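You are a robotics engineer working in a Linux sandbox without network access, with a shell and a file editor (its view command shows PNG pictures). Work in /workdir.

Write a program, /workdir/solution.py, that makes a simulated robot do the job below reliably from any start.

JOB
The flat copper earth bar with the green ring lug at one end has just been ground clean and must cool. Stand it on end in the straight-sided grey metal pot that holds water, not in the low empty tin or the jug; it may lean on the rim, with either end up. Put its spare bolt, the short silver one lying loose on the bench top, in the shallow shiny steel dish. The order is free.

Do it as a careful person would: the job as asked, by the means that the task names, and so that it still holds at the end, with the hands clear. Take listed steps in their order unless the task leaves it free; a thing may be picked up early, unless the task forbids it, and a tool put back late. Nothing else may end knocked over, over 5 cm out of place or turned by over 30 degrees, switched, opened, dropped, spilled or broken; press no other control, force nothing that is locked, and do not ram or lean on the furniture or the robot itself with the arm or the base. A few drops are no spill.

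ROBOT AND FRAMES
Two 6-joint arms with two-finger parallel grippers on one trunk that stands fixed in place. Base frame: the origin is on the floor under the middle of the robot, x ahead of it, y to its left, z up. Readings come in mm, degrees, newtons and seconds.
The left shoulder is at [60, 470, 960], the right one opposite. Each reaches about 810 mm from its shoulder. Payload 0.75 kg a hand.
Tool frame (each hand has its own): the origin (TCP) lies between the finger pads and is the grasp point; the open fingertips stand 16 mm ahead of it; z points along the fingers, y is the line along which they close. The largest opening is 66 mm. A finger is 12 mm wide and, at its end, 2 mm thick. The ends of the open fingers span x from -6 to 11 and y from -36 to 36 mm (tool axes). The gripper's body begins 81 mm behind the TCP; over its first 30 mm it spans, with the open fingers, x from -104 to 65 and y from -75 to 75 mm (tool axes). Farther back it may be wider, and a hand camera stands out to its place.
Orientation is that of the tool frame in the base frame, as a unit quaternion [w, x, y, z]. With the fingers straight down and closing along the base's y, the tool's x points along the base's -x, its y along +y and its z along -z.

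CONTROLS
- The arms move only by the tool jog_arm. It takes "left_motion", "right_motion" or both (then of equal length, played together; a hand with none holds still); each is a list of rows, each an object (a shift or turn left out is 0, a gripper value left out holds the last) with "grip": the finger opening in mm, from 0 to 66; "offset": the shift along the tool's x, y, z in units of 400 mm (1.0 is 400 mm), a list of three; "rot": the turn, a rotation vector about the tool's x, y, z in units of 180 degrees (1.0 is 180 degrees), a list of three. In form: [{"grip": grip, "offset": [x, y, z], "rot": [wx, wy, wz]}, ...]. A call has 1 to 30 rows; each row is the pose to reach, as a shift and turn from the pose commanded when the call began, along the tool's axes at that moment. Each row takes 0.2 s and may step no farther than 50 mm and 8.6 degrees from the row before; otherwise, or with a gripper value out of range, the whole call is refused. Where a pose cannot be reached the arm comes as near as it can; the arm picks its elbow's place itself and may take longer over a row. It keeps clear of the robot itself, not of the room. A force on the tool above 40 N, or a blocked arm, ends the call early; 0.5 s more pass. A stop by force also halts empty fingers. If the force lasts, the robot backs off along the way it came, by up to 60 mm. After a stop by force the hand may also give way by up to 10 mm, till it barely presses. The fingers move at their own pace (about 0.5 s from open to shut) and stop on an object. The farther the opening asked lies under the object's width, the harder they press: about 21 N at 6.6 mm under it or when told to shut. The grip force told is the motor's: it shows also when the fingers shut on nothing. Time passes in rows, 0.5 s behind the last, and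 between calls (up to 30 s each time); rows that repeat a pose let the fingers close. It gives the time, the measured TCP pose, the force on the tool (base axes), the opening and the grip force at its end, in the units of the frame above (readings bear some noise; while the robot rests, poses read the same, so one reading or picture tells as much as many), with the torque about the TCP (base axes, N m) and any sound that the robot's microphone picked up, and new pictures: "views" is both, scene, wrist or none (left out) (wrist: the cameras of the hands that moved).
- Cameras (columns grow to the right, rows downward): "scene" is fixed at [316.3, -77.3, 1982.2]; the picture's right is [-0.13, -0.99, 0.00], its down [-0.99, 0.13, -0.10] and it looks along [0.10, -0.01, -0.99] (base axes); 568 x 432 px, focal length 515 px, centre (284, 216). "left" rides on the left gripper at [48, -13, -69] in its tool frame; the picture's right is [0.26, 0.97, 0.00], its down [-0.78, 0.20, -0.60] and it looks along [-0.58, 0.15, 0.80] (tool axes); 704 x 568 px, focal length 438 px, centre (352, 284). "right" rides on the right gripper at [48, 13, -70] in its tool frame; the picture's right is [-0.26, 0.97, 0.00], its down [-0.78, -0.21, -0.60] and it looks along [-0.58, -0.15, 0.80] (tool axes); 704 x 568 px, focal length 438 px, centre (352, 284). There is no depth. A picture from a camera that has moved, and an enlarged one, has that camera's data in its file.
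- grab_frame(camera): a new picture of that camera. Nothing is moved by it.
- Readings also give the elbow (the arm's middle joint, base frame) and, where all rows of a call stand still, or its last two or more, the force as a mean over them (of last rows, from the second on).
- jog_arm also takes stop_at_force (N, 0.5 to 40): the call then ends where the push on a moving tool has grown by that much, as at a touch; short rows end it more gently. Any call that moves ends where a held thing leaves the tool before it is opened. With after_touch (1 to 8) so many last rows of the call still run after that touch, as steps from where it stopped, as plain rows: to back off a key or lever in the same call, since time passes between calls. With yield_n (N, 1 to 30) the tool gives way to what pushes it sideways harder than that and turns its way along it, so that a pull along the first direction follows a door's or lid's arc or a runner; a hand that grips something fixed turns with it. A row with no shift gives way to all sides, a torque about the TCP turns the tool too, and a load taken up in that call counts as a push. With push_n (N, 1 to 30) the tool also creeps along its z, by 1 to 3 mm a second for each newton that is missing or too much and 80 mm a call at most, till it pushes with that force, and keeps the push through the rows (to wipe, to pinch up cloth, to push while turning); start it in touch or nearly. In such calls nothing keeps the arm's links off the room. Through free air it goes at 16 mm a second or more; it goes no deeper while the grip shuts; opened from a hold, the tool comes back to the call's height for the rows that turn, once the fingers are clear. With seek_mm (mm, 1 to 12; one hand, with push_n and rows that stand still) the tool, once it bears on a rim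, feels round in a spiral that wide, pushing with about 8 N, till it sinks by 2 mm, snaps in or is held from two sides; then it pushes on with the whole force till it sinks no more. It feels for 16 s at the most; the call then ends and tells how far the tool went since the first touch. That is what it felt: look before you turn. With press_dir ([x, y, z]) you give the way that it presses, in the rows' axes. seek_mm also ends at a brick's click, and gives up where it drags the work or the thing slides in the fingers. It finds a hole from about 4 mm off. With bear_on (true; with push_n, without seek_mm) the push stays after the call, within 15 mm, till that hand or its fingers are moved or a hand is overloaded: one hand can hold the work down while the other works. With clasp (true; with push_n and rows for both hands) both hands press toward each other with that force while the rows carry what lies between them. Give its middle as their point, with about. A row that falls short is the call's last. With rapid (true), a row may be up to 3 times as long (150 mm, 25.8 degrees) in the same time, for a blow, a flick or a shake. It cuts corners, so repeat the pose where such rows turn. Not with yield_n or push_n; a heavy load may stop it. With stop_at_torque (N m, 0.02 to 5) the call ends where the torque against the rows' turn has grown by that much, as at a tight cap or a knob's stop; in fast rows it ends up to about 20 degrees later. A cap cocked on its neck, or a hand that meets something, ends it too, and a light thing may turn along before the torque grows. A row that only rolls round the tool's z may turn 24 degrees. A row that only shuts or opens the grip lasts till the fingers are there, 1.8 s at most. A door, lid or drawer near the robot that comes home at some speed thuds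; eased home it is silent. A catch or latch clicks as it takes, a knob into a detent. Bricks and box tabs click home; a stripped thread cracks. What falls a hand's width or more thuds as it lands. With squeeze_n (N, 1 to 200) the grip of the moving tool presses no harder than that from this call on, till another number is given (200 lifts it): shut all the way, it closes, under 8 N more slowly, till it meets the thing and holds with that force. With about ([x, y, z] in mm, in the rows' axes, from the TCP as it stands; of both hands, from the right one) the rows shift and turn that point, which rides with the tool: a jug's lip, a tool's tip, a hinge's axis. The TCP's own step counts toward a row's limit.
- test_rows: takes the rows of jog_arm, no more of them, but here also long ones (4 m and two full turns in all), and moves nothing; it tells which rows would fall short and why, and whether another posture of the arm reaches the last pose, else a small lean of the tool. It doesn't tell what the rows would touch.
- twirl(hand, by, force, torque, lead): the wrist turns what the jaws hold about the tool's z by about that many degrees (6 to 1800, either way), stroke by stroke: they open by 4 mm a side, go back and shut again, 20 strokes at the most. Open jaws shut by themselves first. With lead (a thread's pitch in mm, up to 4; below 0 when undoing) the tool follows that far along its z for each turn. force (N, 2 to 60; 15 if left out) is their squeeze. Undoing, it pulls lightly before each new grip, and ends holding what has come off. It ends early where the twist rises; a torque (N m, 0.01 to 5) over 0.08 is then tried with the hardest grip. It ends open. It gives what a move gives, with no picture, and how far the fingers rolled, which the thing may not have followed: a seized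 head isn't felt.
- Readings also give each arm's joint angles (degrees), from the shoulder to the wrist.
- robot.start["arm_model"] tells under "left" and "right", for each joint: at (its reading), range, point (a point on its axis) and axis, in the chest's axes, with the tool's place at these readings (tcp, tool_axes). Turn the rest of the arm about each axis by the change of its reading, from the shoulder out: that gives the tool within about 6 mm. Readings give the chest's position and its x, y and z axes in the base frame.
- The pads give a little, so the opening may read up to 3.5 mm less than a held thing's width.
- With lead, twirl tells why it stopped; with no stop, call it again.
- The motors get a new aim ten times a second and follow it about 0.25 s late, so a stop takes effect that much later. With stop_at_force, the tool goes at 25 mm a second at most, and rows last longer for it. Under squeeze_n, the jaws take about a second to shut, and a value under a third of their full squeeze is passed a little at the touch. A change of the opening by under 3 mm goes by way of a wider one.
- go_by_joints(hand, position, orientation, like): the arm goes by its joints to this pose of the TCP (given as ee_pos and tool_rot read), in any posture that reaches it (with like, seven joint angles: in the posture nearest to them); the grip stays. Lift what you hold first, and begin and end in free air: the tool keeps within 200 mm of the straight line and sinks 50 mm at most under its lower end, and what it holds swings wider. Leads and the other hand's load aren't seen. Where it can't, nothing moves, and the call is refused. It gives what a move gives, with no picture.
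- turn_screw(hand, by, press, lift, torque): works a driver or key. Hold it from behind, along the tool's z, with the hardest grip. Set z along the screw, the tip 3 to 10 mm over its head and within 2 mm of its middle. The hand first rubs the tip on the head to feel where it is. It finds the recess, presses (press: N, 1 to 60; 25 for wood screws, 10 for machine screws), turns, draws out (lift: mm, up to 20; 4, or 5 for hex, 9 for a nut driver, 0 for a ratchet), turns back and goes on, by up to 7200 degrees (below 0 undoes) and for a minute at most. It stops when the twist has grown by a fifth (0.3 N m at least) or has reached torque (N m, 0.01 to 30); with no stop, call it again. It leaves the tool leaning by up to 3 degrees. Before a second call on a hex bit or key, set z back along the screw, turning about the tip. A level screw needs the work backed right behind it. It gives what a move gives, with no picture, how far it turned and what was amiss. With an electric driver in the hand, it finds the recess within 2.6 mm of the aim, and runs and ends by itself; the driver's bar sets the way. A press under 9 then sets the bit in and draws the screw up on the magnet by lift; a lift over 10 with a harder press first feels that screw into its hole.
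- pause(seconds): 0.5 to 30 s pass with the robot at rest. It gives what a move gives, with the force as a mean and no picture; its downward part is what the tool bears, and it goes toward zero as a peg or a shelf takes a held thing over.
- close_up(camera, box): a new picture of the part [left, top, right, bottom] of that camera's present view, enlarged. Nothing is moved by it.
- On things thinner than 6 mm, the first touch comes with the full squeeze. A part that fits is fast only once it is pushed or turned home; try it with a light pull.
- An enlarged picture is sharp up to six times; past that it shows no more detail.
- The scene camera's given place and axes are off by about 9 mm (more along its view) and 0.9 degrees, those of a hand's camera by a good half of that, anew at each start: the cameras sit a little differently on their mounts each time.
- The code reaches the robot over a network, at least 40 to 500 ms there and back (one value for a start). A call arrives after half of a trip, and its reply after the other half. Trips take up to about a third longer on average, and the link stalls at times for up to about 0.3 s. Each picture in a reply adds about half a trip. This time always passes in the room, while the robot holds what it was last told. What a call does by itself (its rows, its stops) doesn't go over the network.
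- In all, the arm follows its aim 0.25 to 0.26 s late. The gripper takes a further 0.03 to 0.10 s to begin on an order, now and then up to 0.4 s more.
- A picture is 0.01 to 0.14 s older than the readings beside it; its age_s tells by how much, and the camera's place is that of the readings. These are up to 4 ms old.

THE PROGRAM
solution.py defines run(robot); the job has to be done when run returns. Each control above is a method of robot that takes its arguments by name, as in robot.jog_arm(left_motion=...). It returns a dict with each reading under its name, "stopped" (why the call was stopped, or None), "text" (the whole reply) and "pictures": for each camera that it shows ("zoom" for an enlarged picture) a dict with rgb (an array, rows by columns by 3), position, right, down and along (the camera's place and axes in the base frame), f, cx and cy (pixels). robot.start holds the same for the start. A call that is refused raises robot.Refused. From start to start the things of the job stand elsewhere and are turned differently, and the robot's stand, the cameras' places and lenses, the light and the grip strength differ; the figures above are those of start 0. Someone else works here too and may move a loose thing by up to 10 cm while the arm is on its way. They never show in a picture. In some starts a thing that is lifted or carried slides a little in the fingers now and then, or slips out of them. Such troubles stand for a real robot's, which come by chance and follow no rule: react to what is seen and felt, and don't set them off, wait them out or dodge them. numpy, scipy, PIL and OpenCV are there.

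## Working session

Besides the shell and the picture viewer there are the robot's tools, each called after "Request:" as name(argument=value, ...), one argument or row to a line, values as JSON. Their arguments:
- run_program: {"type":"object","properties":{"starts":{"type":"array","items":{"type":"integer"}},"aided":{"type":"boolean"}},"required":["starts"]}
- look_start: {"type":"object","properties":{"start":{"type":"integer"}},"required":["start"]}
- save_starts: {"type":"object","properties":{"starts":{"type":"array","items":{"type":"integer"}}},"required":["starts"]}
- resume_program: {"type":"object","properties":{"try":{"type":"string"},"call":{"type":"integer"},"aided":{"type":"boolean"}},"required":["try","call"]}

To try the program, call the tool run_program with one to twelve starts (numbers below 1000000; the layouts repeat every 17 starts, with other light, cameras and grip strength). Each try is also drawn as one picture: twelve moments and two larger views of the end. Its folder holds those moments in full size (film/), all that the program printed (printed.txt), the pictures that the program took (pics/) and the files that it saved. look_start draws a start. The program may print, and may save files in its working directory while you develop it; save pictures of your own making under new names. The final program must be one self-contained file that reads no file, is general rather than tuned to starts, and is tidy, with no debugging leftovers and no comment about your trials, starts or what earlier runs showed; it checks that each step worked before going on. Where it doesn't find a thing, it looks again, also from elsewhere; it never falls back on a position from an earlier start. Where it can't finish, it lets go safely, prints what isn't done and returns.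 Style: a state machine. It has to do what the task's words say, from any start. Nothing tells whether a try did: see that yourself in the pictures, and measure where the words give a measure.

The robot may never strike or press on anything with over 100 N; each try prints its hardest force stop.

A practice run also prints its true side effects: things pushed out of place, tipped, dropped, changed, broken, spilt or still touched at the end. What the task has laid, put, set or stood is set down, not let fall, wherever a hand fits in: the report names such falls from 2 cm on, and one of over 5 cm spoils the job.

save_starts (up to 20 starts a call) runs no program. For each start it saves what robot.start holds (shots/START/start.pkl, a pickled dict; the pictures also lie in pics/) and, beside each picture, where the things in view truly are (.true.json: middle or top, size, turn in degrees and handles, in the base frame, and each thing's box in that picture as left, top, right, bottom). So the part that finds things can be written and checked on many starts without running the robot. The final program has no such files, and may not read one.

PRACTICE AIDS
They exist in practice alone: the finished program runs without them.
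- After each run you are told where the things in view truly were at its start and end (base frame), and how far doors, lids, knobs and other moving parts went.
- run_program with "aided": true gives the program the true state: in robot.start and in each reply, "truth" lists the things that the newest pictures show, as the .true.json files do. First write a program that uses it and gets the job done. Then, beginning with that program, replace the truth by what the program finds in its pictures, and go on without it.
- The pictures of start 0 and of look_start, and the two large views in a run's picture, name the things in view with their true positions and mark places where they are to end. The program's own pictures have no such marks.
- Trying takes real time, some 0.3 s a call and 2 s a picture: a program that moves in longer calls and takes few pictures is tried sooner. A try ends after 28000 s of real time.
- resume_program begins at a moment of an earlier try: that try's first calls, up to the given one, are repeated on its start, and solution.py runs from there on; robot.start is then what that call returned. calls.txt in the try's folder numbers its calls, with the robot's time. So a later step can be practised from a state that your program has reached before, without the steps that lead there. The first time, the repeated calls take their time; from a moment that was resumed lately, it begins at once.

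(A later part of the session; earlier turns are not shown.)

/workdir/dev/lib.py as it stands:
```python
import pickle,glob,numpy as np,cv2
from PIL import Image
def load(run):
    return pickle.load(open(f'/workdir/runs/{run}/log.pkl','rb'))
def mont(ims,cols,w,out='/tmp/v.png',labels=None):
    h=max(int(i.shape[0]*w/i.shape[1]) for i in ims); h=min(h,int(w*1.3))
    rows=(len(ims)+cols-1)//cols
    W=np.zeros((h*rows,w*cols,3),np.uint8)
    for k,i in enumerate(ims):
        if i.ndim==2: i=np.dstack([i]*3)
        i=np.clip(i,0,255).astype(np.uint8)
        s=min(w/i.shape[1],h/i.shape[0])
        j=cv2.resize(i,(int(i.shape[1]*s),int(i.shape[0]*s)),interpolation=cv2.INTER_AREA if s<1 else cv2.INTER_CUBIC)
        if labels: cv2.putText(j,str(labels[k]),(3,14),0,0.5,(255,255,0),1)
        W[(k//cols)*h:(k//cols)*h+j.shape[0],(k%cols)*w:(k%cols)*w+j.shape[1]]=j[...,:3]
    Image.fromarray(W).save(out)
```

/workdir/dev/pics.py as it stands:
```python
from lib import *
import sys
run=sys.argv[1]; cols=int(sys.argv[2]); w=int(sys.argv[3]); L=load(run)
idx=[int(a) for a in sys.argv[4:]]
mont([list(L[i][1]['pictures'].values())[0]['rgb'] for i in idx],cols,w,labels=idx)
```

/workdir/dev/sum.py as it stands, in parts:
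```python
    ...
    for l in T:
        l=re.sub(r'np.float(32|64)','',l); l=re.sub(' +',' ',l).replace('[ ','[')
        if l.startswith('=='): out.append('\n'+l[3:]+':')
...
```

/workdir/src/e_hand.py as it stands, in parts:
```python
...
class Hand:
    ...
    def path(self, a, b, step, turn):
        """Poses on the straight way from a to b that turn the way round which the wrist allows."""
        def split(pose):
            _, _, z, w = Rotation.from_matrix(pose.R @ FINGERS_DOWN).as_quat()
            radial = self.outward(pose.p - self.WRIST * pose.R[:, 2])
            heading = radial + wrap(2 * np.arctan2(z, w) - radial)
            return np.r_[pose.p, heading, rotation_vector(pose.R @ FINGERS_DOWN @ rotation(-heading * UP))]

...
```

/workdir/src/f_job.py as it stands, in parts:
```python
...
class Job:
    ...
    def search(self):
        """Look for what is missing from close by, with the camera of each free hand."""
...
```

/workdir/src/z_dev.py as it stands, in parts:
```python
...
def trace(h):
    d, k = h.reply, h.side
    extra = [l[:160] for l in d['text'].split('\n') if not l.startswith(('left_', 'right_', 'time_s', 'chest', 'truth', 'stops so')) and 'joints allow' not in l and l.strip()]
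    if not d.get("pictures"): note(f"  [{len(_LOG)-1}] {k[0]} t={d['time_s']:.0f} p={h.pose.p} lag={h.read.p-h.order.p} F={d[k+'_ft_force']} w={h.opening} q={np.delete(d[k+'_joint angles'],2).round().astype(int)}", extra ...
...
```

```bash
cd /workdir; grep -n "" runs/020_start45/trace.txt | sed -E 's/np.float(32|64)//g; s/ +/ /g' | cut -c1-210 | head -120
```

```text
1:== survey
2: [1] r t=46 p=[ 279. -493.3 1159.5] lag=[-1. -3.3 -0.5] F=[2.9, 1.3, -7.7] w=66.0 q=[ -8 -23 94 2 110 -7] 
3: [2] pic ['scene'] [('bolt', [384.0, -241.0, 881.0], 96.0, 60, [869.0, 894.0])]
4: [3] pic ['zoom'] [('bolt', [384.0, -241.0, 881.0], 96.0, 60, [869.0, 894.0])]
5:find dish [(array([ 372., -209.]), 0, 0.65)]
6:bolt_in_dish 0.69
7: [4] pic ['zoom'] [('bolt', [384.0, -241.0, 881.0], 96.0, 60, [869.0, 894.0])]
8:find pot [(array([384., 58.]), 0, 0.78)]
9: [5] pic ['zoom'] [('bolt', [384.0, -241.0, 881.0], 96.0, 60, [869.0, 894.0])]
10:find bar [(array([441., 257.]), 139, 0.86)]
11:== pick_bolt
12:grasp [ 0. 10.] 122.73 0.0
13: [6] r t=54 p=[ 387.9 -239.1 1056.9] lag=[-2. -5.5 13.9] F=[-11.4, -9.0, -6.0] w=66.0 q=[ 35 7 82 0 90 -56] 
14: [7] pic ['right'] [('bolt', [384.0, -241.0, 881.0], 96.0, 60, [869.0, 894.0])]
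15:mount (array([-1.8, -5. , 0.6]), (0.80997634))
16:look [ 5.2 14.1 4.1] [-0.1 -1.4 -2.4] (177, 157) pose [ 394.7 -223.6 1060.8]
17:bolt_in_dish 0.64
18: [9] r t=60 p=[ 392.5 -211.9 954.5] lag=[ 3.5 2.2 19.2] F=[1.6, 1.0, 6.6] w=27.6 q=[ 32 9 101 10 65 -66] 
19: [10] pic ['right'] [('bolt', [384.0, -241.0, 881.0], 96.0, 60, [869.0, 894.0])]
20:mount (array([-6.7, -5.8, 14.4]), (0.27556098))
21:look UNSURE [ 5.2 14.1 4.1] [-0.1 -1.4 -2.4] (177, 157) pose [ 392.1 -211.6 953.7]
22:bolt_in_dish 0.61
23: [12] r t=64 p=[ 392.8 -210.8 908. ] lag=[ 5. 3.4 20. ] F=[2.1, 2.2, 6.4] w=27.6 q=[ 32 14 103 11 60 -68] 
24: [13] pic ['right'] [('bolt', [384.0, -241.0, 881.0], 96.0, 60, [869.0, 894.0])]
25:mount (array([-2.7, -5.6, 3.7]), (0.6604808))
26:look UNSURE [ 5.2 14.1 4.1] [-0.1 -1.4 -2.4] (177, 157) pose [ 392.8 -210.9 907.1]
27:bolt_in_dish 0.77
28: [15] r t=68 p=[ 392. -212.3 896.4] lag=[ 6.2 2.6 19.2] F=[3.6, -0.4, 9.9] w=27.5 q=[ 32 14 105 11 58 -68] 
29: [16] pic ['right'] [('bolt', [384.0, -241.0, 881.0], 96.0, 60, [869.0, 894.0])]
30:mount (array([-3. , -5.4, 3.7]), (0.81136835))
31:look UNSURE [ 5.2 14.1 4.1] [-0.1 -1.4 -2.4] (177, 157) pose [ 392.1 -212.3 896.3]
32:bolt_in_dish 0.8
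33:miss [ 1.2 -2.2 -0. ]
34: [18] r t=73 p=[ 392.3 -212.3 896.2] lag=[ 6.5 2.6 21. ] F=[2.5, 0.3, 12.8] w=27.2 q=[ 32 14 105 11 58 -68] 
35: [19] r t=74 p=[ 392.5 -212.1 896.1] lag=[ 6.7 2.8 22.9] F=[1.5, -1.9, 16.7] w=27.3 q=[ 32 14 105 11 58 -68] 
36: [20] r t=75 p=[ 392.6 -212.1 895.8] lag=[ 6.8 2.8 24.6] F=[3.9, -0.3, 20.4] w=27.7 q=[ 32 14 105 11 57 -68] 
37: [21] r t=76 p=[ 392.9 -211.9 895.8] lag=[ 7.1 3. 26.6] F=[2.3, -0.9, 22.6] w=27.9 q=[ 32 14 105 11 57 -68] 
38: [22] r t=77 p=[ 393. -211.8 895.8] lag=[ 7.2 3.1 28.6] F=[0.9, -2.2, 24.2] w=28.0 q=[ 32 14 105 11 57 -68] 
39: [23] r t=78 p=[ 393.4 -211.4 895.8] lag=[0. 0. 0.] F=[1.3, -2.0, 27.5] w=28.3 q=[ 32 14 105 12 57 -68] 
40:SETBACK the right arm does not reach where it was sent
41:== back_off
42: [24] r t=81 p=[ 392.9 -210. 1018.2] lag=[0. 0. 0.] F=[1.6, 0.0, -8.0] w=27.7 q=[ 32 9 88 10 82 -63] 
43:SETBACK the right arm does not reach where it was sent
44:== back_off
45: [25] r t=82 p=[ 391.9 -210.7 1050. ] lag=[-1. -0.7 -0. ] F=[2.3, 0.9, -9.0] w=27.7 q=[ 32 9 82 10 88 -62] 
46:== survey
47: [26] r t=85 p=[ 283.8 -477.7 1165.8] lag=[-1.4 -1.8 1.7] F=[2.0, 0.2, -8.7] w=66.0 q=[ -7 -24 94 2 109 -7] 
48: [27] pic ['scene'] [('bolt', [384.0, -240.0, 881.0], 96.0, 60, [869.0, 894.0])]
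49: [28] pic ['zoom'] [('bolt', [384.0, -240.0, 881.0], 96.0, 60, [869.0, 894.0])]
50:find dish [(array([ 373., -208.]), 0, 0.65)]
51:bolt_in_dish 0.68
52: [29] pic ['zoom'] [('bolt', [384.0, -240.0, 881.0], 96.0, 60, [869.0, 894.0])]
53:find pot [(array([385., 57.]), 0, 0.78)]
54: [30] pic ['zoom'] [('bolt', [384.0, -240.0, 881.0], 96.0, 60, [869.0, 894.0])]
55:find bar [(array([441., 257.]), 139, 0.86)]
56:== pick_bolt
57:grasp [ 0. 10.] 100.81 0.0
58: [31] r t=92 p=[ 386.5 -239.3 1058.1] lag=[-4.9 -4.9 15.1] F=[-12.0, -8.8, -5.9] w=66.0 q=[ 34 5 85 0 90 -64] 
59: [32] pic ['right'] [('bolt', [384.0, -240.0, 881.0], 96.0, 60, [869.0, 894.0])]
60:look [ 5. 12.9 6.5] [-0.1 -1.3 -2.3] (181, 171) pose [ 386.8 -240. 1060.5]
61:bolt_in_dish 0.75
62: [34] r t=96 p=[ 392.7 -211. 954.9] lag=[ 3.1 2.2 19.6] F=[2.2, 2.4, 6.8] w=27.8 q=[ 32 9 100 10 65 -70] 
63: [35] pic ['right'] [('bolt', [384.0, -240.0, 881.0], 96.0, 60, [869.0, 894.0])]
64:look UNSURE [ 5. 12.9 6.5] [-0.1 -1.3 -2.3] (181, 171) pose [ 392.5 -210.9 954.4]
65:bolt_in_dish 0.57
66: [37] r t=100 p=[ 392. -210.7 907.9] lag=[ 4.5 3.2 20.7] F=[2.1, 2.1, 7.0] w=27.8 q=[ 32 14 103 12 60 -72] 
67: [38] pic ['right'] [('bolt', [384.0, -240.0, 881.0], 96.0, 60, [869.0, 894.0])]
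68:look UNSURE [ 5. 12.9 6.5] [-0.1 -1.3 -2.3] (181, 171) pose [ 391.8 -210.9 907.4]
69:bolt_in_dish 0.8
70: [40] r t=102 p=[ 392.2 -211.2 898.7] lag=[ 6. 2.7 22.6] F=[-0.1, -2.6, 8.0] w=27.8 q=[ 32 15 104 12 58 -72] 
71: [41] pic ['right'] [('bolt', [384.0, -240.0, 881.0], 96.0, 60, [869.0, 894.0])]
72:look UNSURE [ 5. 12.9 6.5] [-0.1 -1.3 -2.3] (181, 171) pose [ 392.3 -211.2 898.6]
73:bolt_in_dish 0.8
74:miss [ 1.9 -0.4 2.3]
75: [43] r t=105 p=[ 392.7 -211.1 898.5] lag=[ 6.5 2.8 24.4] F=[0.9, -2.3, 15.5] w=27.7 q=[ 32 15 104 12 58 -72] 
76: [44] r t=106 p=[ 392.4 -210.7 898.3] lag=[ 6.2 3.2 26.2] F=[1.1, -3.0, 18.6] w=27.6 q=[ 32 15 104 12 58 -72] 
77: [45] r t=107 p=[ 392.8 -210.5 898.3] lag=[ 6.6 3.4 28.2] F=[-0.6, -1.6, 22.8] w=27.9 q=[ 32 15 104 12 58 -72] 
78: [46] r t=108 p=[ 393.3 -210.5 898.3] lag=[0. 0. 0.] F=[1.6, -1.9, 25.2] w=27.9 q=[ 32 15 104 12 58 -72] 
79:SETBACK the right arm does not reach where it was sent
80:== back_off
81: [47] r t=110 p=[ 394.3 -209.6 1017.9] lag=[0. 0. 0.] F=[0.9, -0.2, -9.0] w=27.9 q=[ 32 10 87 10 83 -67] 
82:SETBACK the right arm does not reach where it was sent
83:== back_off
84: [48] r t=112 p=[ 393. -210.2 1051.5] lag=[-1.3 -0.6 1.5] F=[1.0, 0.9, -8.2] w=27.9 q=[ 32 9 82 10 89 -66] 
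85:== survey
86: [49] r t=115 p=[ 281.7 -480.5 1169.5] lag=[-3.3 -3.4 3. ] F=[3.3, 0.6, -7.5] w=65.8 q=[ -8 -23 93 2 110 -8] 
87: [50] pic ['scene'] [('bolt', [385.0, -240.0, 881.0], 96.0, 60, [869.0, 894.0])]
88: [51] pic ['zoom'] [('bolt', [385.0, -240.0, 881.0], 96.0, 60, [869.0, 894.0])]
89:find dish [(array([ 373., -208.]), 0, 0.65)]
90:bolt_in_dish 0.7
91: [52] pic ['zoom'] [('bolt', [385.0, -240.0, 881.0], 96.0, 60, [869.0, 894.0])]
92:find pot [(array([384., 58.]), 0, 0.78)]
93: [53] pic ['zoom'] [('bolt', [385.0, -240.0, 881.0], 96.0, 60, [869.0, 894.0])]
94:find bar [(array([441., 257.]), 140, 0.86)]
95:== pick_bolt
96:grasp [ 0. 10.] 79.86 0.0
97: [54] r t=122 p=[ 386.5 -238.4 1061.2] lag=[-5.1 -5.7 18.2] F=[-11.5, -9.6, -4.9] w=65.8 q=[ 34 5 85 1 90 -64] 
98: [55] pic ['right'] [('bolt', [385.0, -240.0, 881.0], 96.0, 60, [869.0, 894.0])]
99:look [ 5.1 12.7 6.5] [-0.1 -1.3 -2.3] (188, 182) pose [ 387. -237.7 1061. ]
100:bolt_in_dish 0.7
101: [57] r t=127 p=[ 391. -211.7 957.4] lag=[ 1.1 1.5 22.1] F=[-0.2, 2.3, 6.5] w=27.9 q=[ 32 9 101 10 65 -70] 
102: [58] pic ['right'] [('bolt', [385.0, -240.0, 881.0], 96.0, 60, [869.0, 894.0])]
103:look UNSURE [ 5.1 12.7 6.5] [-0.1 -1.3 -2.3] (188, 182) pose [ 390.9 -211.5 956. ]
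104:bolt_in_dish 0.56
105:SETBACK the bolt is not where it was
106:== back_off
107: [60] r t=130 p=[ 389.5 -212.4 1052.2] lag=[-1.4 -0.9 2.2] F=[1.4, 1.0, -9.6] w=27.9 q=[ 32 5 87 10 82 -67] 
108:== survey
109: [61] r t=134 p=[ 282.5 -479.8 1167.5] lag=[-2.6 -2.5 1. ] F=[1.4, 0.8, -7.9] w=65.8 q=[ -8 -24 94 2 109 -8] 
110: [62] pic ['scene'] [('bolt', [385.0, -240.0, 881.0], 96.0, 60, [869.0, 894.0])]
111: [63] pic ['zoom'] [('bolt', [385.0, -240.0, 881.0], 96.0, 60, [869.0, 894.0])]
112:find dish [(array([ 373., -208.]), 0, 0.65)]
113:bolt_in_dish 0.7
114: [64] pic ['zoom'] [('bolt', [385.0, -240.0, 881.0], 96.0, 60, [869.0, 894.0])]
115:find pot [(array([384., 58.]), 0, 0.78)]
116: [65] pic ['zoom'] [('bolt', [385.0, -240.0, 881.0], 96.0, 60, [869.0, 894.0])]
117:find bar [(array([440., 257.]), 140, 0.86)]
118:== pick_bolt
119:grasp [ 0. 10.] 77.43 0.0
120: [66] r t=140 p=[ 384.7 -239. 1060.9] lag=[-6.3 -5.4 17.9] F=[-11.2, -8.3, -5.6] w=65.8 q=[ 34 5 85 1 89 -60] 
```

View /workdir/runs/020_start45/film.png

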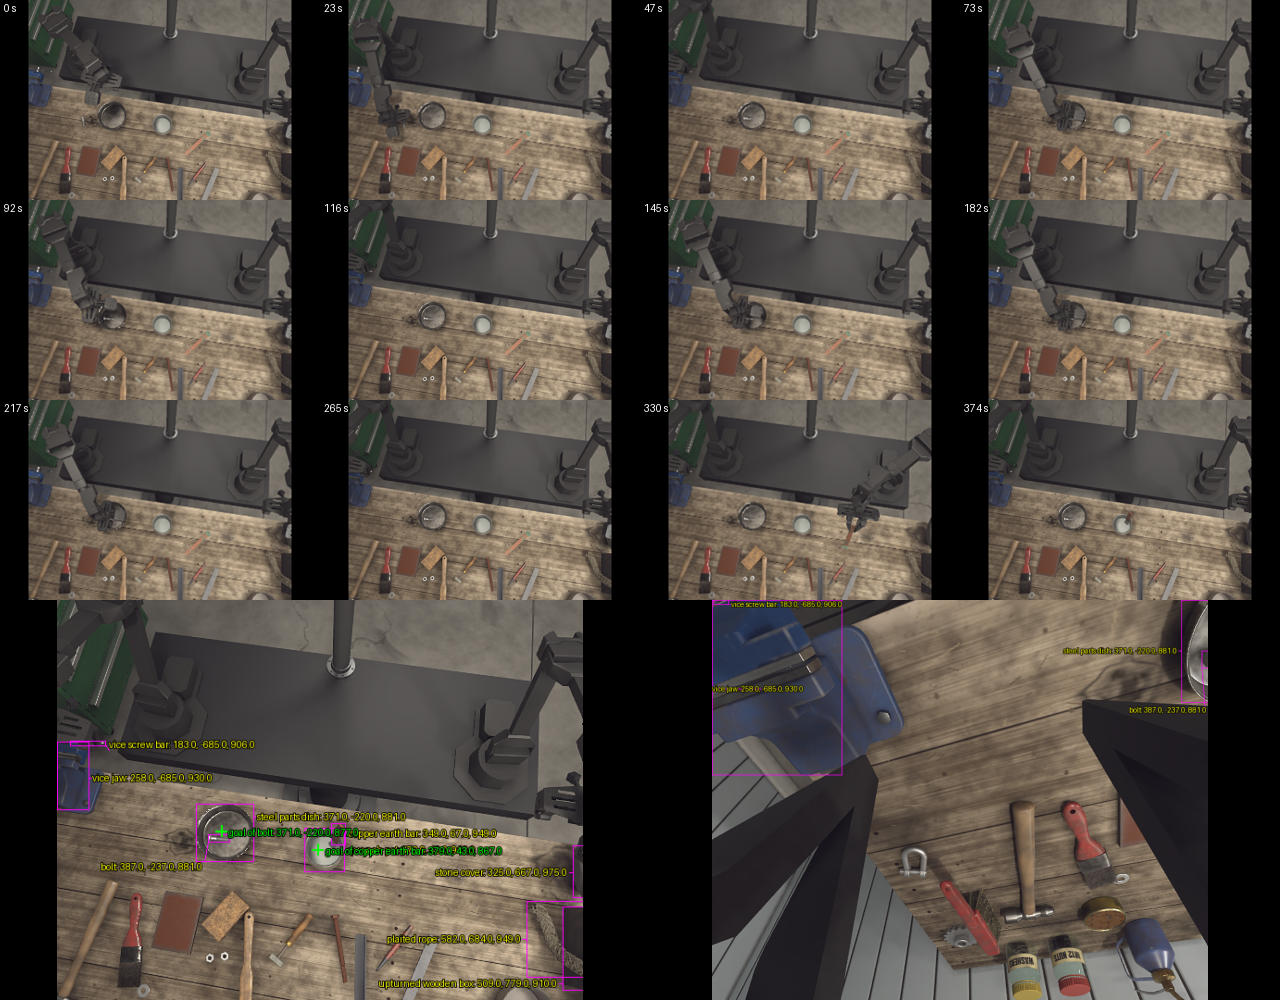

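```bash
cd /workdir; grep -E "^ +\[[0-9]+\] r|==|touch|miss" runs/018_start45/trace.txt | sed -E 's/np.float(32|64)//g; s/ +/ /g' | cut -c1-190 | head -32; echo; grep -E "^ +\[[0-9]+\] r|==|touch|miss" runs/019_start45/trace.txt | sed -E 's/np.float(32|64)//g; s/ +/ /g' | cut -c1-190 | tail -22
```

```text
== survey
 [1] r t=2 p=[ 283.5 -489. 1155. ] lag=[ 3.5 1. -5. ] F=[12.7, -0.4, 8.1] w=65.9 q=[ -6 -22 94 1 109 -5] 
== pick_bolt
 [7] r t=11 p=[ 413.1 -367.2 1032.7] lag=[-4.2 -2.7 2.7] F=[-12.9, -4.3, -3.8] w=65.9 q=[16 2 93 1 85 -6] 
 [10] r t=18 p=[ 431.1 -357.7 928.7] lag=[0.8 2.3 6.4] F=[2.2, 2.1, 7.1] w=28.0 q=[ 13 4 112 5 56 -14] 
 [13] r t=23 p=[ 431.7 -359.2 894.3] lag=[1.6 2.3 6. ] F=[3.2, -1.7, 6.5] w=28.0 q=[ 13 7 115 4 50 -14] 
 [16] r t=28 p=[ 430.6 -360.1 883.8] lag=[2.3 2.1 6. ] F=[2.4, -0.7, 7.6] w=28.0 q=[ 13 8 116 4 47 -14] 
miss [-0.8 -0.5 0.3]
 [19] r t=33 p=[ 430.5 -359.8 880.6] lag=[2.1 2.3 4.6] F=[2.4, -1.7, 6.6] w=28.0 q=[ 13 9 116 4 47 -14] 
 [20] r t=34 p=[ 430.6 -360. 880. ] lag=[2.2 2.1 6. ] F=[4.3, -1.0, 11.8] w=27.8 q=[ 13 9 116 4 47 -14] 
 [21] r t=35 p=[ 430.7 -360. 879.9] lag=[2.3 2.1 7.9] F=[2.9, -1.2, 17.5] w=27.8 q=[ 13 9 116 4 46 -14] 
 [22] r t=36 p=[ 430.8 -360. 879.9] lag=[2.4 2.1 9.9] F=[1.3, -1.6, 21.4] w=27.8 q=[ 13 9 116 4 46 -14] 
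 [23] r t=37 p=[ 430.5 -360.1 880. ] lag=[2.1 2. 3. ] F=[-1.4, 0.3, 3.2] w=27.8 q=[ 13 9 116 4 46 -14] 
touch 2.61
 [24] r t=39 p=[ 429.8 -359.7 880.2] lag=[1.4 2.4 3.2] F=[-2.2, -0.4, 2.5] w=8.5 q=[ 13 9 116 4 47 -14] 
 [25] r t=41 p=[ 426.6 -359.3 966.7] lag=[ -3.2 0.4 -13.5] F=[1.0, 1.9, -10.1] w=8.5 q=[ 13 2 107 3 65 -13] 
== place_bolt
 [26] r t=43 p=[ 351.1 -228.1 995.6] lag=[-1.9 -3.1 0.6] F=[-11.0, -9.2, -5.4] w=0.0 q=[38 3 99 1 78 -4] 
== back_off
 [27] r t=44 p=[ 351.1 -226.9 997.7] lag=[0. 0. 0.] F=[6.9, 4.3, 5.2] w=0.0 q=[38 3 99 1 79 -4] ['stopped in row 1 (right hand): the held thing left the tool; the commanded pose is now the m
== back_off
 [28] r t=45 p=[ 350.9 -227.2 1036.6] lag=[ -0.2 -0.3 -13.4] F=[1.2, 0.3, -8.5] w=0.0 q=[38 3 92 1 88 -4] 
== survey
 [29] r t=47 p=[ 286. -476.4 1154.7] lag=[ 1.9 -0.4 -8.2] F=[2.6, 0.4, -8.0] w=65.8 q=[ -6 -22 95 1 109 -6] 
== pick_bar
miss [-0.9 -1.2 -1.1]
touch 4.62
== turn_bar
== place_bar
touch 2.48
miss [0.3 1.3 4.1]
== survey

 [60] r t=92 p=[ 380.7 -204.2 901.8] lag=[0.8 0.7 2.4] F=[1.1, 1.1, 6.8] w=8.3 q=[ 37 11 109 2 52 -6] 
 [61] r t=94 p=[ 380.6 -204.3 900. ] lag=[0.7 0.6 2.6] F=[1.2, 1.5, 5.9] w=8.3 q=[ 37 11 109 2 51 -6] 
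 [62] r t=95 p=[ 380.9 -204.2 897.9] lag=[1. 0.7 2.5] F=[1.4, 2.3, 6.1] w=8.3 q=[ 37 11 110 2 51 -6] 
 [63] r t=96 p=[ 380.9 -204.1 895.9] lag=[1. 0.8 2.5] F=[1.0, 1.4, 7.8] w=8.3 q=[ 37 11 110 2 51 -6] 
 [64] r t=97 p=[ 381. -204.1 895.8] lag=[1.1 0.8 4.4] F=[3.5, 1.2, 13.8] w=8.3 q=[ 37 11 110 2 50 -6] 
 [65] r t=98 p=[ 381.9 -203.5 895.9] lag=[2. 1.4 6.5] F=[2.9, 1.0, 17.1] w=8.3 q=[ 37 11 110 2 50 -6] 
 [66] r t=99 p=[ 382.4 -203.1 895.8] lag=[2.5 1.8 8.4] F=[3.6, 2.3, 19.4] w=8.3 q=[ 37 11 110 2 50 -6] 
 [67] r t=100 p=[ 382.2 -203.1 896. ] lag=[2.3 1.8 1.6] F=[-2.4, 0.2, 3.6] w=8.3 q=[ 37 11 110 2 50 -6] 
touch 5.48
 [68] r t=102 p=[ 382.2 -202.4 896.2] lag=[2.3 2.5 1.8] F=[-1.0, -1.0, 0.0] w=27.6 q=[ 37 11 110 2 50 -6] 
 [69] r t=104 p=[ 377.8 -205.6 938.6] lag=[ -4.4 -3.2 -17.6] F=[1.4, -0.1, -9.0] w=27.6 q=[ 37 8 105 2 60 -5] 
 [70] r t=105 p=[ 351. -226.4 978.6] lag=[ -2. -1.4 -16.4] F=[1.5, -0.4, -8.8] w=27.6 q=[ 38 6 100 1 78 -4] 
== survey
 [73] r t=110 p=[ 286.5 -472. 1154.7] lag=[ 2. 2.3 -9.1] F=[3.3, -0.9, -7.3] w=65.8 q=[ -5 -22 95 0 109 -5] 
== pick_bar
miss [ 0.1 -0.8 -1.1]
touch 3.42
== turn_bar
== place_bar
touch 2.27
miss [-0.6 2.8 3.2]
== survey
```

```bash
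cd /workdir; python3 - <<'E'
import glob,re,numpy as np
# distribution of lag before lower_to_touch over all recent runs
for d in sorted(glob.glob('runs/01[2589]_*')):
    T=open(d+'/trace.txt').read().split('\n')
    out=[];mx=0
    for i,l in enumerate(T):
        m=re.search(r'lag=\[([^]]*)\]',l)
        if m:
            v=np.array(m[1].split(),float); mx=max(mx,np.linalg.norm(v)); last=v
        if l.startswith('touch'): out.append(np.round(last[2]))
    print(d[5:],round(mx),out)
E
```

```text
012_start2 20 [np.float64(8.0), np.float64(11.0), np.float64(9.0), np.float64(-8.0)]
012_start34 22 [np.float64(4.0), np.float64(9.0), np.float64(9.0), np.float64(10.0)]
012_start35 25 [np.float64(9.0), np.float64(15.0), np.float64(6.0), np.float64(-2.0)]
012_start37 24 [np.float64(8.0), np.float64(19.0), np.float64(6.0), np.float64(21.0)]
012_start38 16 [np.float64(8.0), np.float64(9.0), np.float64(10.0), np.float64(9.0)]
012_start39 25 [np.float64(9.0), np.float64(9.0), np.float64(7.0), np.float64(9.0)]
015_start40 20 [np.float64(9.0), np.float64(10.0), np.float64(9.0), np.float64(9.0)]
015_start41 20 [np.float64(8.0), np.float64(7.0), np.float64(7.0), np.float64(10.0), np.float64(9.0), np.float64(9.0)]
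015_start42 26 [np.float64(7.0), np.float64(9.0), np.float64(6.0), np.float64(8.0), np.float64(2.0)]
015_start44 20 [np.float64(10.0), np.float64(11.0), np.float64(8.0), np.float64(8.0)]
015_start46 21 [np.float64(7.0), np.float64(19.0), np.float64(8.0), np.float64(-2.0)]
015_start47 23 [np.float64(9.0), np.float64(10.0), np.float64(9.0), np.float64(5.0), np.float64(5.0)]
015_start48 20 [np.float64(10.0), np.float64(10.0), np.float64(8.0), np.float64(-0.0)]
015_start50 29 [np.float64(4.0), np.float64(8.0), np.float64(6.0), np.float64(6.0), np.float64(-5.0)]
018_start43 15 [np.float64(3.0), np.float64(6.0), np.float64(4.0), np.float64(-9.0)]
018_start45 18 [np.float64(3.0), np.float64(-1.0), np.float64(-18.0)]
018_start49 28 [np.float64(2.0), np.float64(0.0), np.float64(1.0), np.float64(-0.0), np.float64(-2.0), np.float64(-12.0)]
018_start52 22 [np.float64(4.0), np.float64(10.0), np.float64(5.0), np.float64(-8.0)]
018_start53 24 [np.float64(3.0), np.float64(2.0), np.float64(2.0), np.float64(3.0), np.float64(7.0), np.float64(-8.0)]
018_start58 19 [np.float64(3.0), np.float64(4.0), np.float64(7.0), np.float64(1.0)]
018_start59 20 [np.float64(6.0), np.float64(5.0), np.float64(3.0), np.float64(3.0)]
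018_start63 17 [np.float64(3.0), np.float64(5.0), np.float64(4.0), np.float64(3.0), np.float64(-8.0)]
019_start45 19 [np.float64(2.0), np.float64(0.0), np.float64(2.0), np.float64(0.0), np.float64(-16.0)]
```

```bash
cd /workdir; cat > /tmp/texts.py <<'E'
import glob,pickle,re,collections
C=collections.Counter(); ex={}
for f in sorted(glob.glob('runs/*/log.pkl')):
    try: L=pickle.load(open(f,'rb'))
    except Exception as e: continue
    for n,o in L:
        if isinstance(o,dict) and 'text' in o and n!='start':
            for l in o['text'].split('\n'):
                if l.startswith(('left_','right_','time_s','chest','truth','stops so')) or 'joints allow' in l or not l.strip(): continue
                k=re.sub(r'-?\d+(\.\d+)?','#',l)[:400]
                if 'pic' in k or 'png' in k: continue
                C[k]+=1; ex[k]=(f[5:-8],l[:420],o['stopped'])
for k,c in C.most_common(): print(c,ex[k])
E
python3 /tmp/texts.py; grep -h -E "lag=" runs/01[2589]_*/trace.txt | python3 -c "
import sys,re,numpy as np
for l in sys.stdin:
    v=np.array(re.search(r'lag=\[([^]]*)\]',l)[1].split(),float)
    if np.linalg.norm(v)>24: print(re.sub(' +',' ',l)[:150].rstrip())
" | head -30
```

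```text
386 ('020_start45', '3.57 times; it has an f, cx and cy of its own', None)
121 ('020_start45', 'taken', None)
15 ('012_start35', 'left hand out of reach, approached as far as the arm can: row 6 (row 6: joint 5 at its end (1 is at the shoulder); short by 3.0 mm and 6.0 degrees)', None)
7 ('019_start45', 'stopped in row 1 (right hand): the held thing left the tool; the commanded pose is now the measured one', 'stopped in row 1 (right hand): the held thing left the tool; the commanded pose is now the measured one')
6 ('008_start25', 'right hand out of reach, approached as far as the arm can: row 8 (row 8: the arm is stretched; short by 25.0 mm and 1.0 degrees)', None)
4 ('008_start19', 'left hand out of reach, approached as far as the arm can: row 2 (row 2: the arm is stretched; short by 22.0 mm and 4.0 degrees)', None)
4 ('020_start45', 'stopped in row 2 (right hand): the force on the tool passed its limit at 44 N (the readings are from after the stop); the commanded pose is now the measured one', 'stopped in row 2 (right hand): the force on the tool passed its limit at 44 N (the readings are from after the stop); the commanded pose is now the measured one')
3 ('015_start41', 'stopped in row 1 (left hand): the force on the tool passed its limit at 40 N (the readings are from after the stop); the commanded pose is now the measured one', 'stopped in row 1 (left hand): the force on the tool passed its limit at 40 N (the readings are from after the stop); the commanded pose is now the measured one')
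3 ('018_start63', 'stopped in row 18 (left hand): the held thing left the tool; the commanded pose is now the measured one', 'stopped in row 18 (left hand): the held thing left the tool; the commanded pose is now the measured one')
1 ('010_start2', 'heard: thud, thud, thud', None)
1 ('012_start37', "right hand out of reach, approached as far as the arm can: row 1 (row 1: the arm can't take that pose from this posture; short by 0.0 mm and 3.0 degrees)", None)
 [47] r t=68 p=[520.5 -41.2 927.4] lag=[ -2.6 -0.9 -25.3] F=[2.7, 1.7, -8.3] w=27.4 q=[42 41 55 1 64 -1]
 [51] r t=68 p=[492.5 -57.1 931.1] lag=[ -0.6 -0.6 -24.9] F=[-0.3, 0.6, -8.1] w=27.8 q=[45 39 58 -2 63 5]
 [82] r t=134 p=[425.4 -50.5 928.8] lag=[ -2.2 -3.1 -25.5] F=[-1.0, -2.7, -9.5] w=28.3 q=[52 39 57 -1 75 0] ['stops so far: 1, the hardest at 40 N']
 [39] r t=59 p=[ 602. -438.5 951.2] lag=[ -1.5 2. -28.4] F=[2.3, -0.1, -8.4] w=8.3 q=[ -3 40 51 12 89 -83]
 [100] r t=160 p=[ 505.6 -160.9 928.4] lag=[ -2.7 -2.3 -27.4] F=[0.3, -0.1, -8.9] w=27.5 q=[35 30 72 0 68 0]
 [95] r t=139 p=[ 480.4 -153.1 933.8] lag=[ -2.2 -3. -24. ] F=[1.0, -0.2, -7.8] w=27.8 q=[37 28 75 -1 67 3]
```

```bash
cd /workdir; grep -l "out of reach" runs/*/trace.txt; for r in 008_start25 008_start19 012_start35; do echo "## $r"; grep -E "lag=" runs/$r/trace.txt | sed -E 's/ +/ /g' | grep -B2 -A4 "out of reach" | sed -E 's/F=.*q=/q=/; s/(left|right) hand out of reach, approached as far as the arm can//' | cut -c1-200 | head -24; done
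```

```text
runs/012_start35/trace.txt
runs/012_start37/trace.txt
## 008_start25
## 008_start19
## 012_start35
 [79] l t=110 p=[ 528.4 359.1 1030.6] lag=[ 1.9 0.7 -21.8] q=[14 20 70 1 85 -2] 
 [80] l t=112 p=[ 528.3 360. 1134.1] lag=[-0.1 0.9 -5.9] q=[ 14 27 37 1 111 -2] 
 [81] l t=114 p=[ 528.4 360.7 1134.1] lag=[0. 0. 0.] q=[ 14 38 17 0 125 -24] [': row 6 (row 6: joint 5 at its end (1 is at the shoulder); short by 3.0 mm and 6.0 degrees)']
 [82] l t=116 p=[ 440.4 459.1 1131.8] lag=[ 3.7 -2.2 -8.8] q=[ 3 6 68 0 108 3] 
 [86] l t=124 p=[ 442. 455.1 1134.2] lag=[ 1.9 -4.2 -5.8] q=[ 15 -10 92 -22 79 -132] 
 [87] l t=125 p=[ 441.6 455.8 1134.7] lag=[ 1.2 -3.3 -5.3] q=[ 12 -14 97 -16 70 -149] 
 [92] l t=135 p=[ 513.5 167.5 1128.7] lag=[-2.1 0.9 -7.1] q=[ 40 16 63 -17 67 -151] grep: runs/008_start25/trace.txt: No such file or directory
grep: runs/008_start19/trace.txt: No such file or directory
```

```bash
cd /workdir; cp solution.py /tmp/keep.py; cat > solution.py <<'E'
import numpy as np
def run(robot):
    def go(dx, n):
        r = robot.jog_arm(right_motion=[{"offset": [-dx*(i+1)/n/400, 0, 0]} for i in range(n)])
        print(dx, r["right_ee_pos"], [l[:230] for l in r["text"].split("\n") if "short" in l or "command" in l])
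    r = robot.jog_arm(right_motion=[{"offset": [0, -30*(i+1)/400, 0]} for i in range(10)]); print(r["right_ee_pos"])
    go(200, 8); go(-100, 5); go(100, 5)
    go(200, 8); go(0, 2); go(-300, 10); go(100, 5)
E
```

```text
(no output)
```

Request:
run_program(
  starts=[45],
  aided=true,
)

```text
start 45: the program ran to its end; ended at 15 s after 8 calls; force stops 0; side effects: none; picture: runs/021_start45/film.png
truly, at the start (base frame, mm): copper earth bar middle [433.0, 237.0, 862.0], turned 140.0 degrees; quench pot middle [379.0, 43.0, 910.0], turned 89.0 degrees; bolt middle [422.0, -375.0, 868.0], turned 22.0 degrees; steel parts dish middle [368.0, -223.0, 881.0], turned -127.0 degrees; stone cover middle [325.0, 667.0, 975.0], turned to 0.0 degrees (shut 0.0, open 85.0); plaited rope middle [471.0, 758.0, 971.0]; sanding block middle [575.0, -175.0, 875.0], turned -32.0 degrees; plaited rope middle [582.0, 684.0, 949.0]; plaited rope middle [500.0, 785.0, 986.0]; plaited rope middle [476.0, 804.0, 982.0]; steel base plate middle [610.0, -295.0, 865.0], turned -90.0 degrees; bit case lid middle [581.0, 763.0, 991.0], turned to -0.0 degrees (shut 0.0, open 110.0); upturned wooden box middle [509.0, 779.0, 910.0], turned -90.0 degrees; pliers handle middle [575.0, 779.0, 1004.0], turned to 0.0 degrees (shut 0.0, open 30.0); bit case middle [579.0, 763.0, 973.0], turned -82.0 degrees
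truly, at the end (base frame, mm): copper earth bar middle [433.0, 237.0, 862.0], turned 140.0 degrees; quench pot middle [379.0, 43.0, 910.0], turned 89.0 degrees; bolt middle [422.0, -375.0, 868.0], turned 22.0 degrees; steel parts dish middle [368.0, -223.0, 881.0], turned -127.0 degrees; stone cover middle [325.0, 667.0, 975.0], turned to 0.0 degrees (shut 0.0, open 85.0); vice jaw middle [258.0, -685.0, 930.0], slid to 0.0 (shut 0.0, open 80.0); vice screw bar middle [183.0, -685.0, 906.0], turned to 0.0 degrees (shut 0.0, open 200.0); plaited rope middle [471.0, 758.0, 971.0]; plaited rope middle [582.0, 684.0, 949.0]; plaited rope middle [500.0, 785.0, 986.0]; plaited rope middle [476.0, 804.0, 982.0]; bit case lid middle [581.0, 763.0, 991.0], turned to -0.0 degrees (shut 0.0, open 110.0); upturned wooden box middle [509.0, 779.0, 910.0], turned -90.0 degrees; pliers handle middle [575.0, 779.0, 1004.0], turned to 0.0 degrees (shut 0.0, open 30.0); bit case middle [579.0, 763.0, 973.0], turned -82.0 degrees
truly, parts that move: stone cover turns from 0 (shut) to 85 (open) degrees: 0 at the start, 0 to 0 on the way, 0 at the end; bit case lid turns from 0 (shut) to 110 (open) degrees: -0 at the start, -0 to -0 on the way, -0 at the end; pliers handle turns from 0 (shut) to 30 (open) degrees: 0 at the start, 0 to 0 on the way, 0 at the end; vice jaw slides from 0 (shut) to 80 (open) mm: 0 at the start, 0 to 0 on the way, 0 at the end; vice screw bar turns from 0 (shut) to 200 (open) degrees: 0 at the start, 0 to 0 on the way, 0 at the end; rag drawer slides from 0 (shut) to 320 (open) mm: 0 at the start, 0 to 0 on the way, 0 at the end
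[295.2, -498.3, 1144.2]
200 [491.1, -502.8, 1148.2] []
-100 [399.5, -501.0, 1140.7] []
100 [493.0, -503.2, 1147.7] []
200 [521.7, -502.2, 1150.5] ['right hand out of reach, approached as far as the arm can: row 2 (row 2: joint 5 at its end (1 is at the shoulder); short by 23.0 mm and 0.0 degrees)']
0 [522.1, -502.1, 1149.6] []
-300 [225.4, -500.7, 1144.6] []
100 [316.1, -501.1, 1145.7] []
```

```bash
cd /workdir; cp /tmp/keep.py solution.py; cat > /tmp/touch.py <<'E'
import glob,re,numpy as np,collections
res=collections.defaultdict(list); free=[]; stall=[]
for d in sorted(glob.glob('runs/01[2589]_*')):
    T=open(d+'/trace.txt').read().split('\n'); st=None; seq=[]
    for l in T:
        if l.startswith('=='): st=l[3:]
        m=re.search(r'p=\[([^]]*)\] lag=\[([^]]*)\] F=\[([^]]*)\]',l)
        if m: seq.append((float(m[1].split()[2]),float(m[2].split()[2]),float(m[3].split(',')[2])))
        elif l.startswith('touch'):
            res[st].append(round(float(l.split()[1]),1))
            z=np.array(seq)
            for i in range(1,len(z)):
                if z[i,0]-z[-1,0]>1.5 and z[i-1,0]-z[i,0]<4: free.append(z[i,2])
            stall.append(z[:,2].max())
            seq=[]
        else: seq=[]
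for k,v in res.items(): print(k,sorted(v))
print(np.percentile(free,[50,90,99,100]), np.percentile(stall,[0,10,50,90,100]))
E
python3 /tmp/touch.py
```

```text
pick_bolt [-0.1, 0.4, 1.1, 1.3, 1.4, 1.4, 1.6, 1.7, 2.3, 2.3, 2.4, 2.6, 2.8, 2.8, 2.9, 2.9, 3.0, 3.0, 3.0, 3.0, 3.1, 3.3, 3.3, 3.5, 3.5, 3.8, 4.2, 4.2, 4.7]
place_bolt [-9.5, -0.4, 0.1, 0.2, 0.5, 1.2, 1.3, 1.7, 3.3, 3.4, 4.7, 5.1, 5.5, 5.5, 5.7, 6.0, 6.0, 6.0, 6.8, 6.9, 8.7, 9.7]
pick_bar [0.0, 0.8, 1.2, 1.4, 1.6, 1.8, 1.8, 1.9, 1.9, 2.3, 2.4, 2.5, 2.5, 2.6, 2.7, 2.7, 2.8, 2.9, 2.9, 2.9, 2.9, 2.9, 3.0, 3.1, 3.3, 3.4, 3.8, 4.6]
place_bar [-7.0, -6.1, -5.1, -4.4, -3.7, -2.7, -2.7, -1.8, -1.4, -0.7, -0.5, -0.2, 0.2, 0.3, 0.5, 1.1, 1.5, 1.6, 2.2, 2.3, 2.5, 3.5, 5.1]
[ 5.6    7.34  10.002 14.   ] [ 6.9   9.96 16.25 21.89 26.7 ]
```

```bash
cd /workdir/dev; python3 pics.py 020_start45 3 420 3 7 10 13 16 58
```

```text
(no output)
```

View /tmp/v.png

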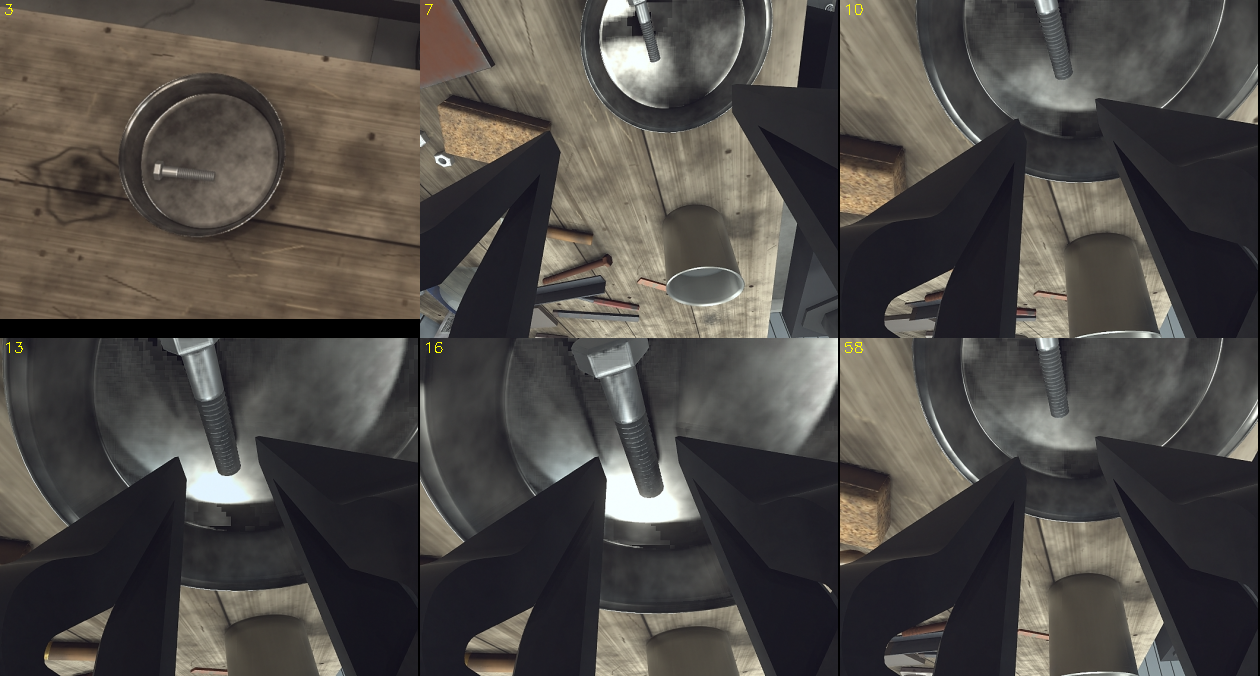

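```bash
cd /workdir; cat > /tmp/edge.py <<'E'
import glob,re,pickle,numpy as np
for d in sorted(glob.glob('runs/01[589]_*')):
    T=open(d+'/trace.txt').read().split('\n'); L=pickle.load(open(d+'/log.pkl','rb')); out=[]; want=None
    for l in T:
        if l.startswith('== pick'): want='bolt' if 'bolt' in l else 'copper earth bar'
        m=re.match(r' +\[(\d+)\] pic',l)
        if m and want:
            t=[t for t in L[int(m[1])][1]['truth'] if t['name']==want]
            k=[k for k in t[0] if 'box' in k] if t else None
            out.append((want[-4:],t[0][k[0]] if k else (t[0].keys() if t else None))); want=None
    print(d[5:],out)
E
python3 /tmp/edge.py | cut -c1-260
```

```text
015_start40 [('bolt', dict_keys(['name', 'centre', 'size', 'yaw', 'tilt', 'foot_top_z'])), (' bar', dict_keys(['name', 'centre', 'size', 'yaw', 'tilt', 'foot_top_z']))]
015_start41 [('bolt', dict_keys(['name', 'centre', 'size', 'yaw', 'tilt', 'foot_top_z'])), ('bolt', dict_keys(['name', 'centre', 'size', 'yaw', 'tilt', 'foot_top_z'])), (' bar', dict_keys(['name', 'centre', 'size', 'yaw', 'tilt', 'foot_top_z'])), (' bar', dict
015_start42 [('bolt', dict_keys(['name', 'centre', 'size', 'yaw', 'tilt', 'foot_top_z'])), ('bolt', dict_keys(['name', 'centre', 'size', 'yaw', 'tilt', 'foot_top_z'])), ('bolt', dict_keys(['name', 'centre', 'size', 'yaw', 'tilt', 'foot_top_z'])), (' bar', dict
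015_start44 [('bolt', dict_keys(['name', 'centre', 'size', 'yaw', 'tilt', 'foot_top_z'])), (' bar', dict_keys(['name', 'centre', 'size', 'yaw', 'tilt', 'foot_top_z']))]
015_start46 [('bolt', dict_keys(['name', 'centre', 'size', 'yaw', 'tilt', 'foot_top_z'])), (' bar', dict_keys(['name', 'centre', 'size', 'yaw', 'tilt', 'foot_top_z']))]
015_start47 [('bolt', dict_keys(['name', 'centre', 'size', 'yaw', 'tilt', 'foot_top_z'])), (' bar', dict_keys(['name', 'centre', 'size', 'yaw', 'tilt', 'foot_top_z'])), (' bar', dict_keys(['name', 'centre', 'size', 'yaw', 'tilt', 'foot_top_z']))]
015_start48 [('bolt', dict_keys(['name', 'centre', 'size', 'yaw', 'tilt', 'foot_top_z'])), (' bar', dict_keys(['name', 'centre', 'size', 'yaw', 'tilt', 'foot_top_z']))]
015_start50 [('bolt', dict_keys(['name', 'centre', 'size', 'yaw', 'tilt', 'foot_top_z'])), ('bolt', dict_keys(['name', 'centre', 'size', 'yaw', 'tilt', 'foot_top_z'])), (' bar', dict_keys(['name', 'centre', 'size', 'yaw', 'tilt', 'foot_top_z'])), (' bar', dict
018_start43 [('bolt', dict_keys(['name', 'centre', 'size', 'yaw', 'tilt', 'foot_top_z'])), ('bolt', dict_keys(['name', 'centre', 'size', 'yaw', 'tilt', 'foot_top_z'])), (' bar', dict_keys(['name', 'centre', 'size', 'yaw', 'tilt', 'foot_top_z']))]
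018_start45 [('bolt', dict_keys(['name', 'centre', 'size', 'yaw', 'tilt', 'foot_top_z'])), (' bar', dict_keys(['name', 'centre', 'size', 'yaw', 'tilt', 'foot_top_z']))]
018_start49 [('bolt', dict_keys(['name', 'centre', 'size', 'yaw', 'tilt', 'foot_top_z'])), ('bolt', dict_keys(['name', 'centre', 'size', 'yaw', 'tilt', 'foot_top_z'])), ('bolt', dict_keys(['name', 'centre', 'size', 'yaw', 'tilt', 'foot_top_z'])), (' bar', dict
018_start52 [('bolt', dict_keys(['name', 'centre', 'size', 'yaw', 'tilt', 'foot_top_z'])), (' bar', dict_keys(['name', 'centre', 'size', 'yaw', 'tilt', 'foot_top_z']))]
018_start53 [('bolt', dict_keys(['name', 'centre', 'size', 'yaw', 'tilt', 'foot_top_z'])), ('bolt', dict_keys(['name', 'centre', 'size', 'yaw', 'tilt', 'foot_top_z'])), ('bolt', dict_keys(['name', 'centre', 'size', 'yaw', 'tilt', 'foot_top_z'])), (' bar', dict
018_start58 [('bolt', dict_keys(['name', 'centre', 'size', 'yaw', 'tilt', 'foot_top_z'])), (' bar', dict_keys(['name', 'centre', 'size', 'yaw', 'tilt', 'foot_top_z'])), (' bar', dict_keys(['name', 'centre', 'size', 'yaw', 'tilt', 'foot_top_z']))]
018_start59 [('bolt', dict_keys(['name', 'centre', 'size', 'yaw', 'tilt', 'foot_top_z'])), (' bar', dict_keys(['name', 'centre', 'size', 'yaw', 'tilt', 'foot_top_z']))]
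018_start63 [('bolt', dict_keys(['name', 'centre', 'size', 'yaw', 'tilt', 'foot_top_z'])), (' bar', dict_keys(['name', 'centre', 'size', 'yaw', 'tilt', 'foot_top_z'])), (' bar', dict_keys(['name', 'centre', 'size', 'yaw', 'tilt', 'foot_top_z']))]
019_start45 [('bolt', dict_keys(['name', 'centre', 'size', 'yaw', 'tilt', 'foot_top_z'])), ('bolt', dict_keys(['name', 'centre', 'size', 'yaw', 'tilt', 'foot_top_z'])), (' bar', dict_keys(['name', 'centre', 'size', 'yaw', 'tilt', 'foot_top_z']))]
```

```bash
cd /workdir/dev; cat > /tmp/edge.py <<'E'
import sys; sys.path.insert(0,'/workdir/dev')
from lib import *
import re
ims=[];lab=[]
for d in sorted(glob.glob('/workdir/runs/01[58]_*')):
    T=open(d+'/trace.txt').read().split('\n'); L=pickle.load(open(d+'/log.pkl','rb')); want=None; seen=set()
    for l in T:
        if l.startswith('== pick') and l not in seen: want=1; seen.add(l)
        m=re.match(r' +\[(\d+)\] pic',l)
        if m and want:
            ims.append(list(L[int(m[1])][1]['pictures'].values())[0]['rgb'][:300,100:600]); lab.append(d[-2:]); want=None
mont(ims,6,230,labels=lab)
E
python3 /tmp/edge.py
```

```text
(no output)
```

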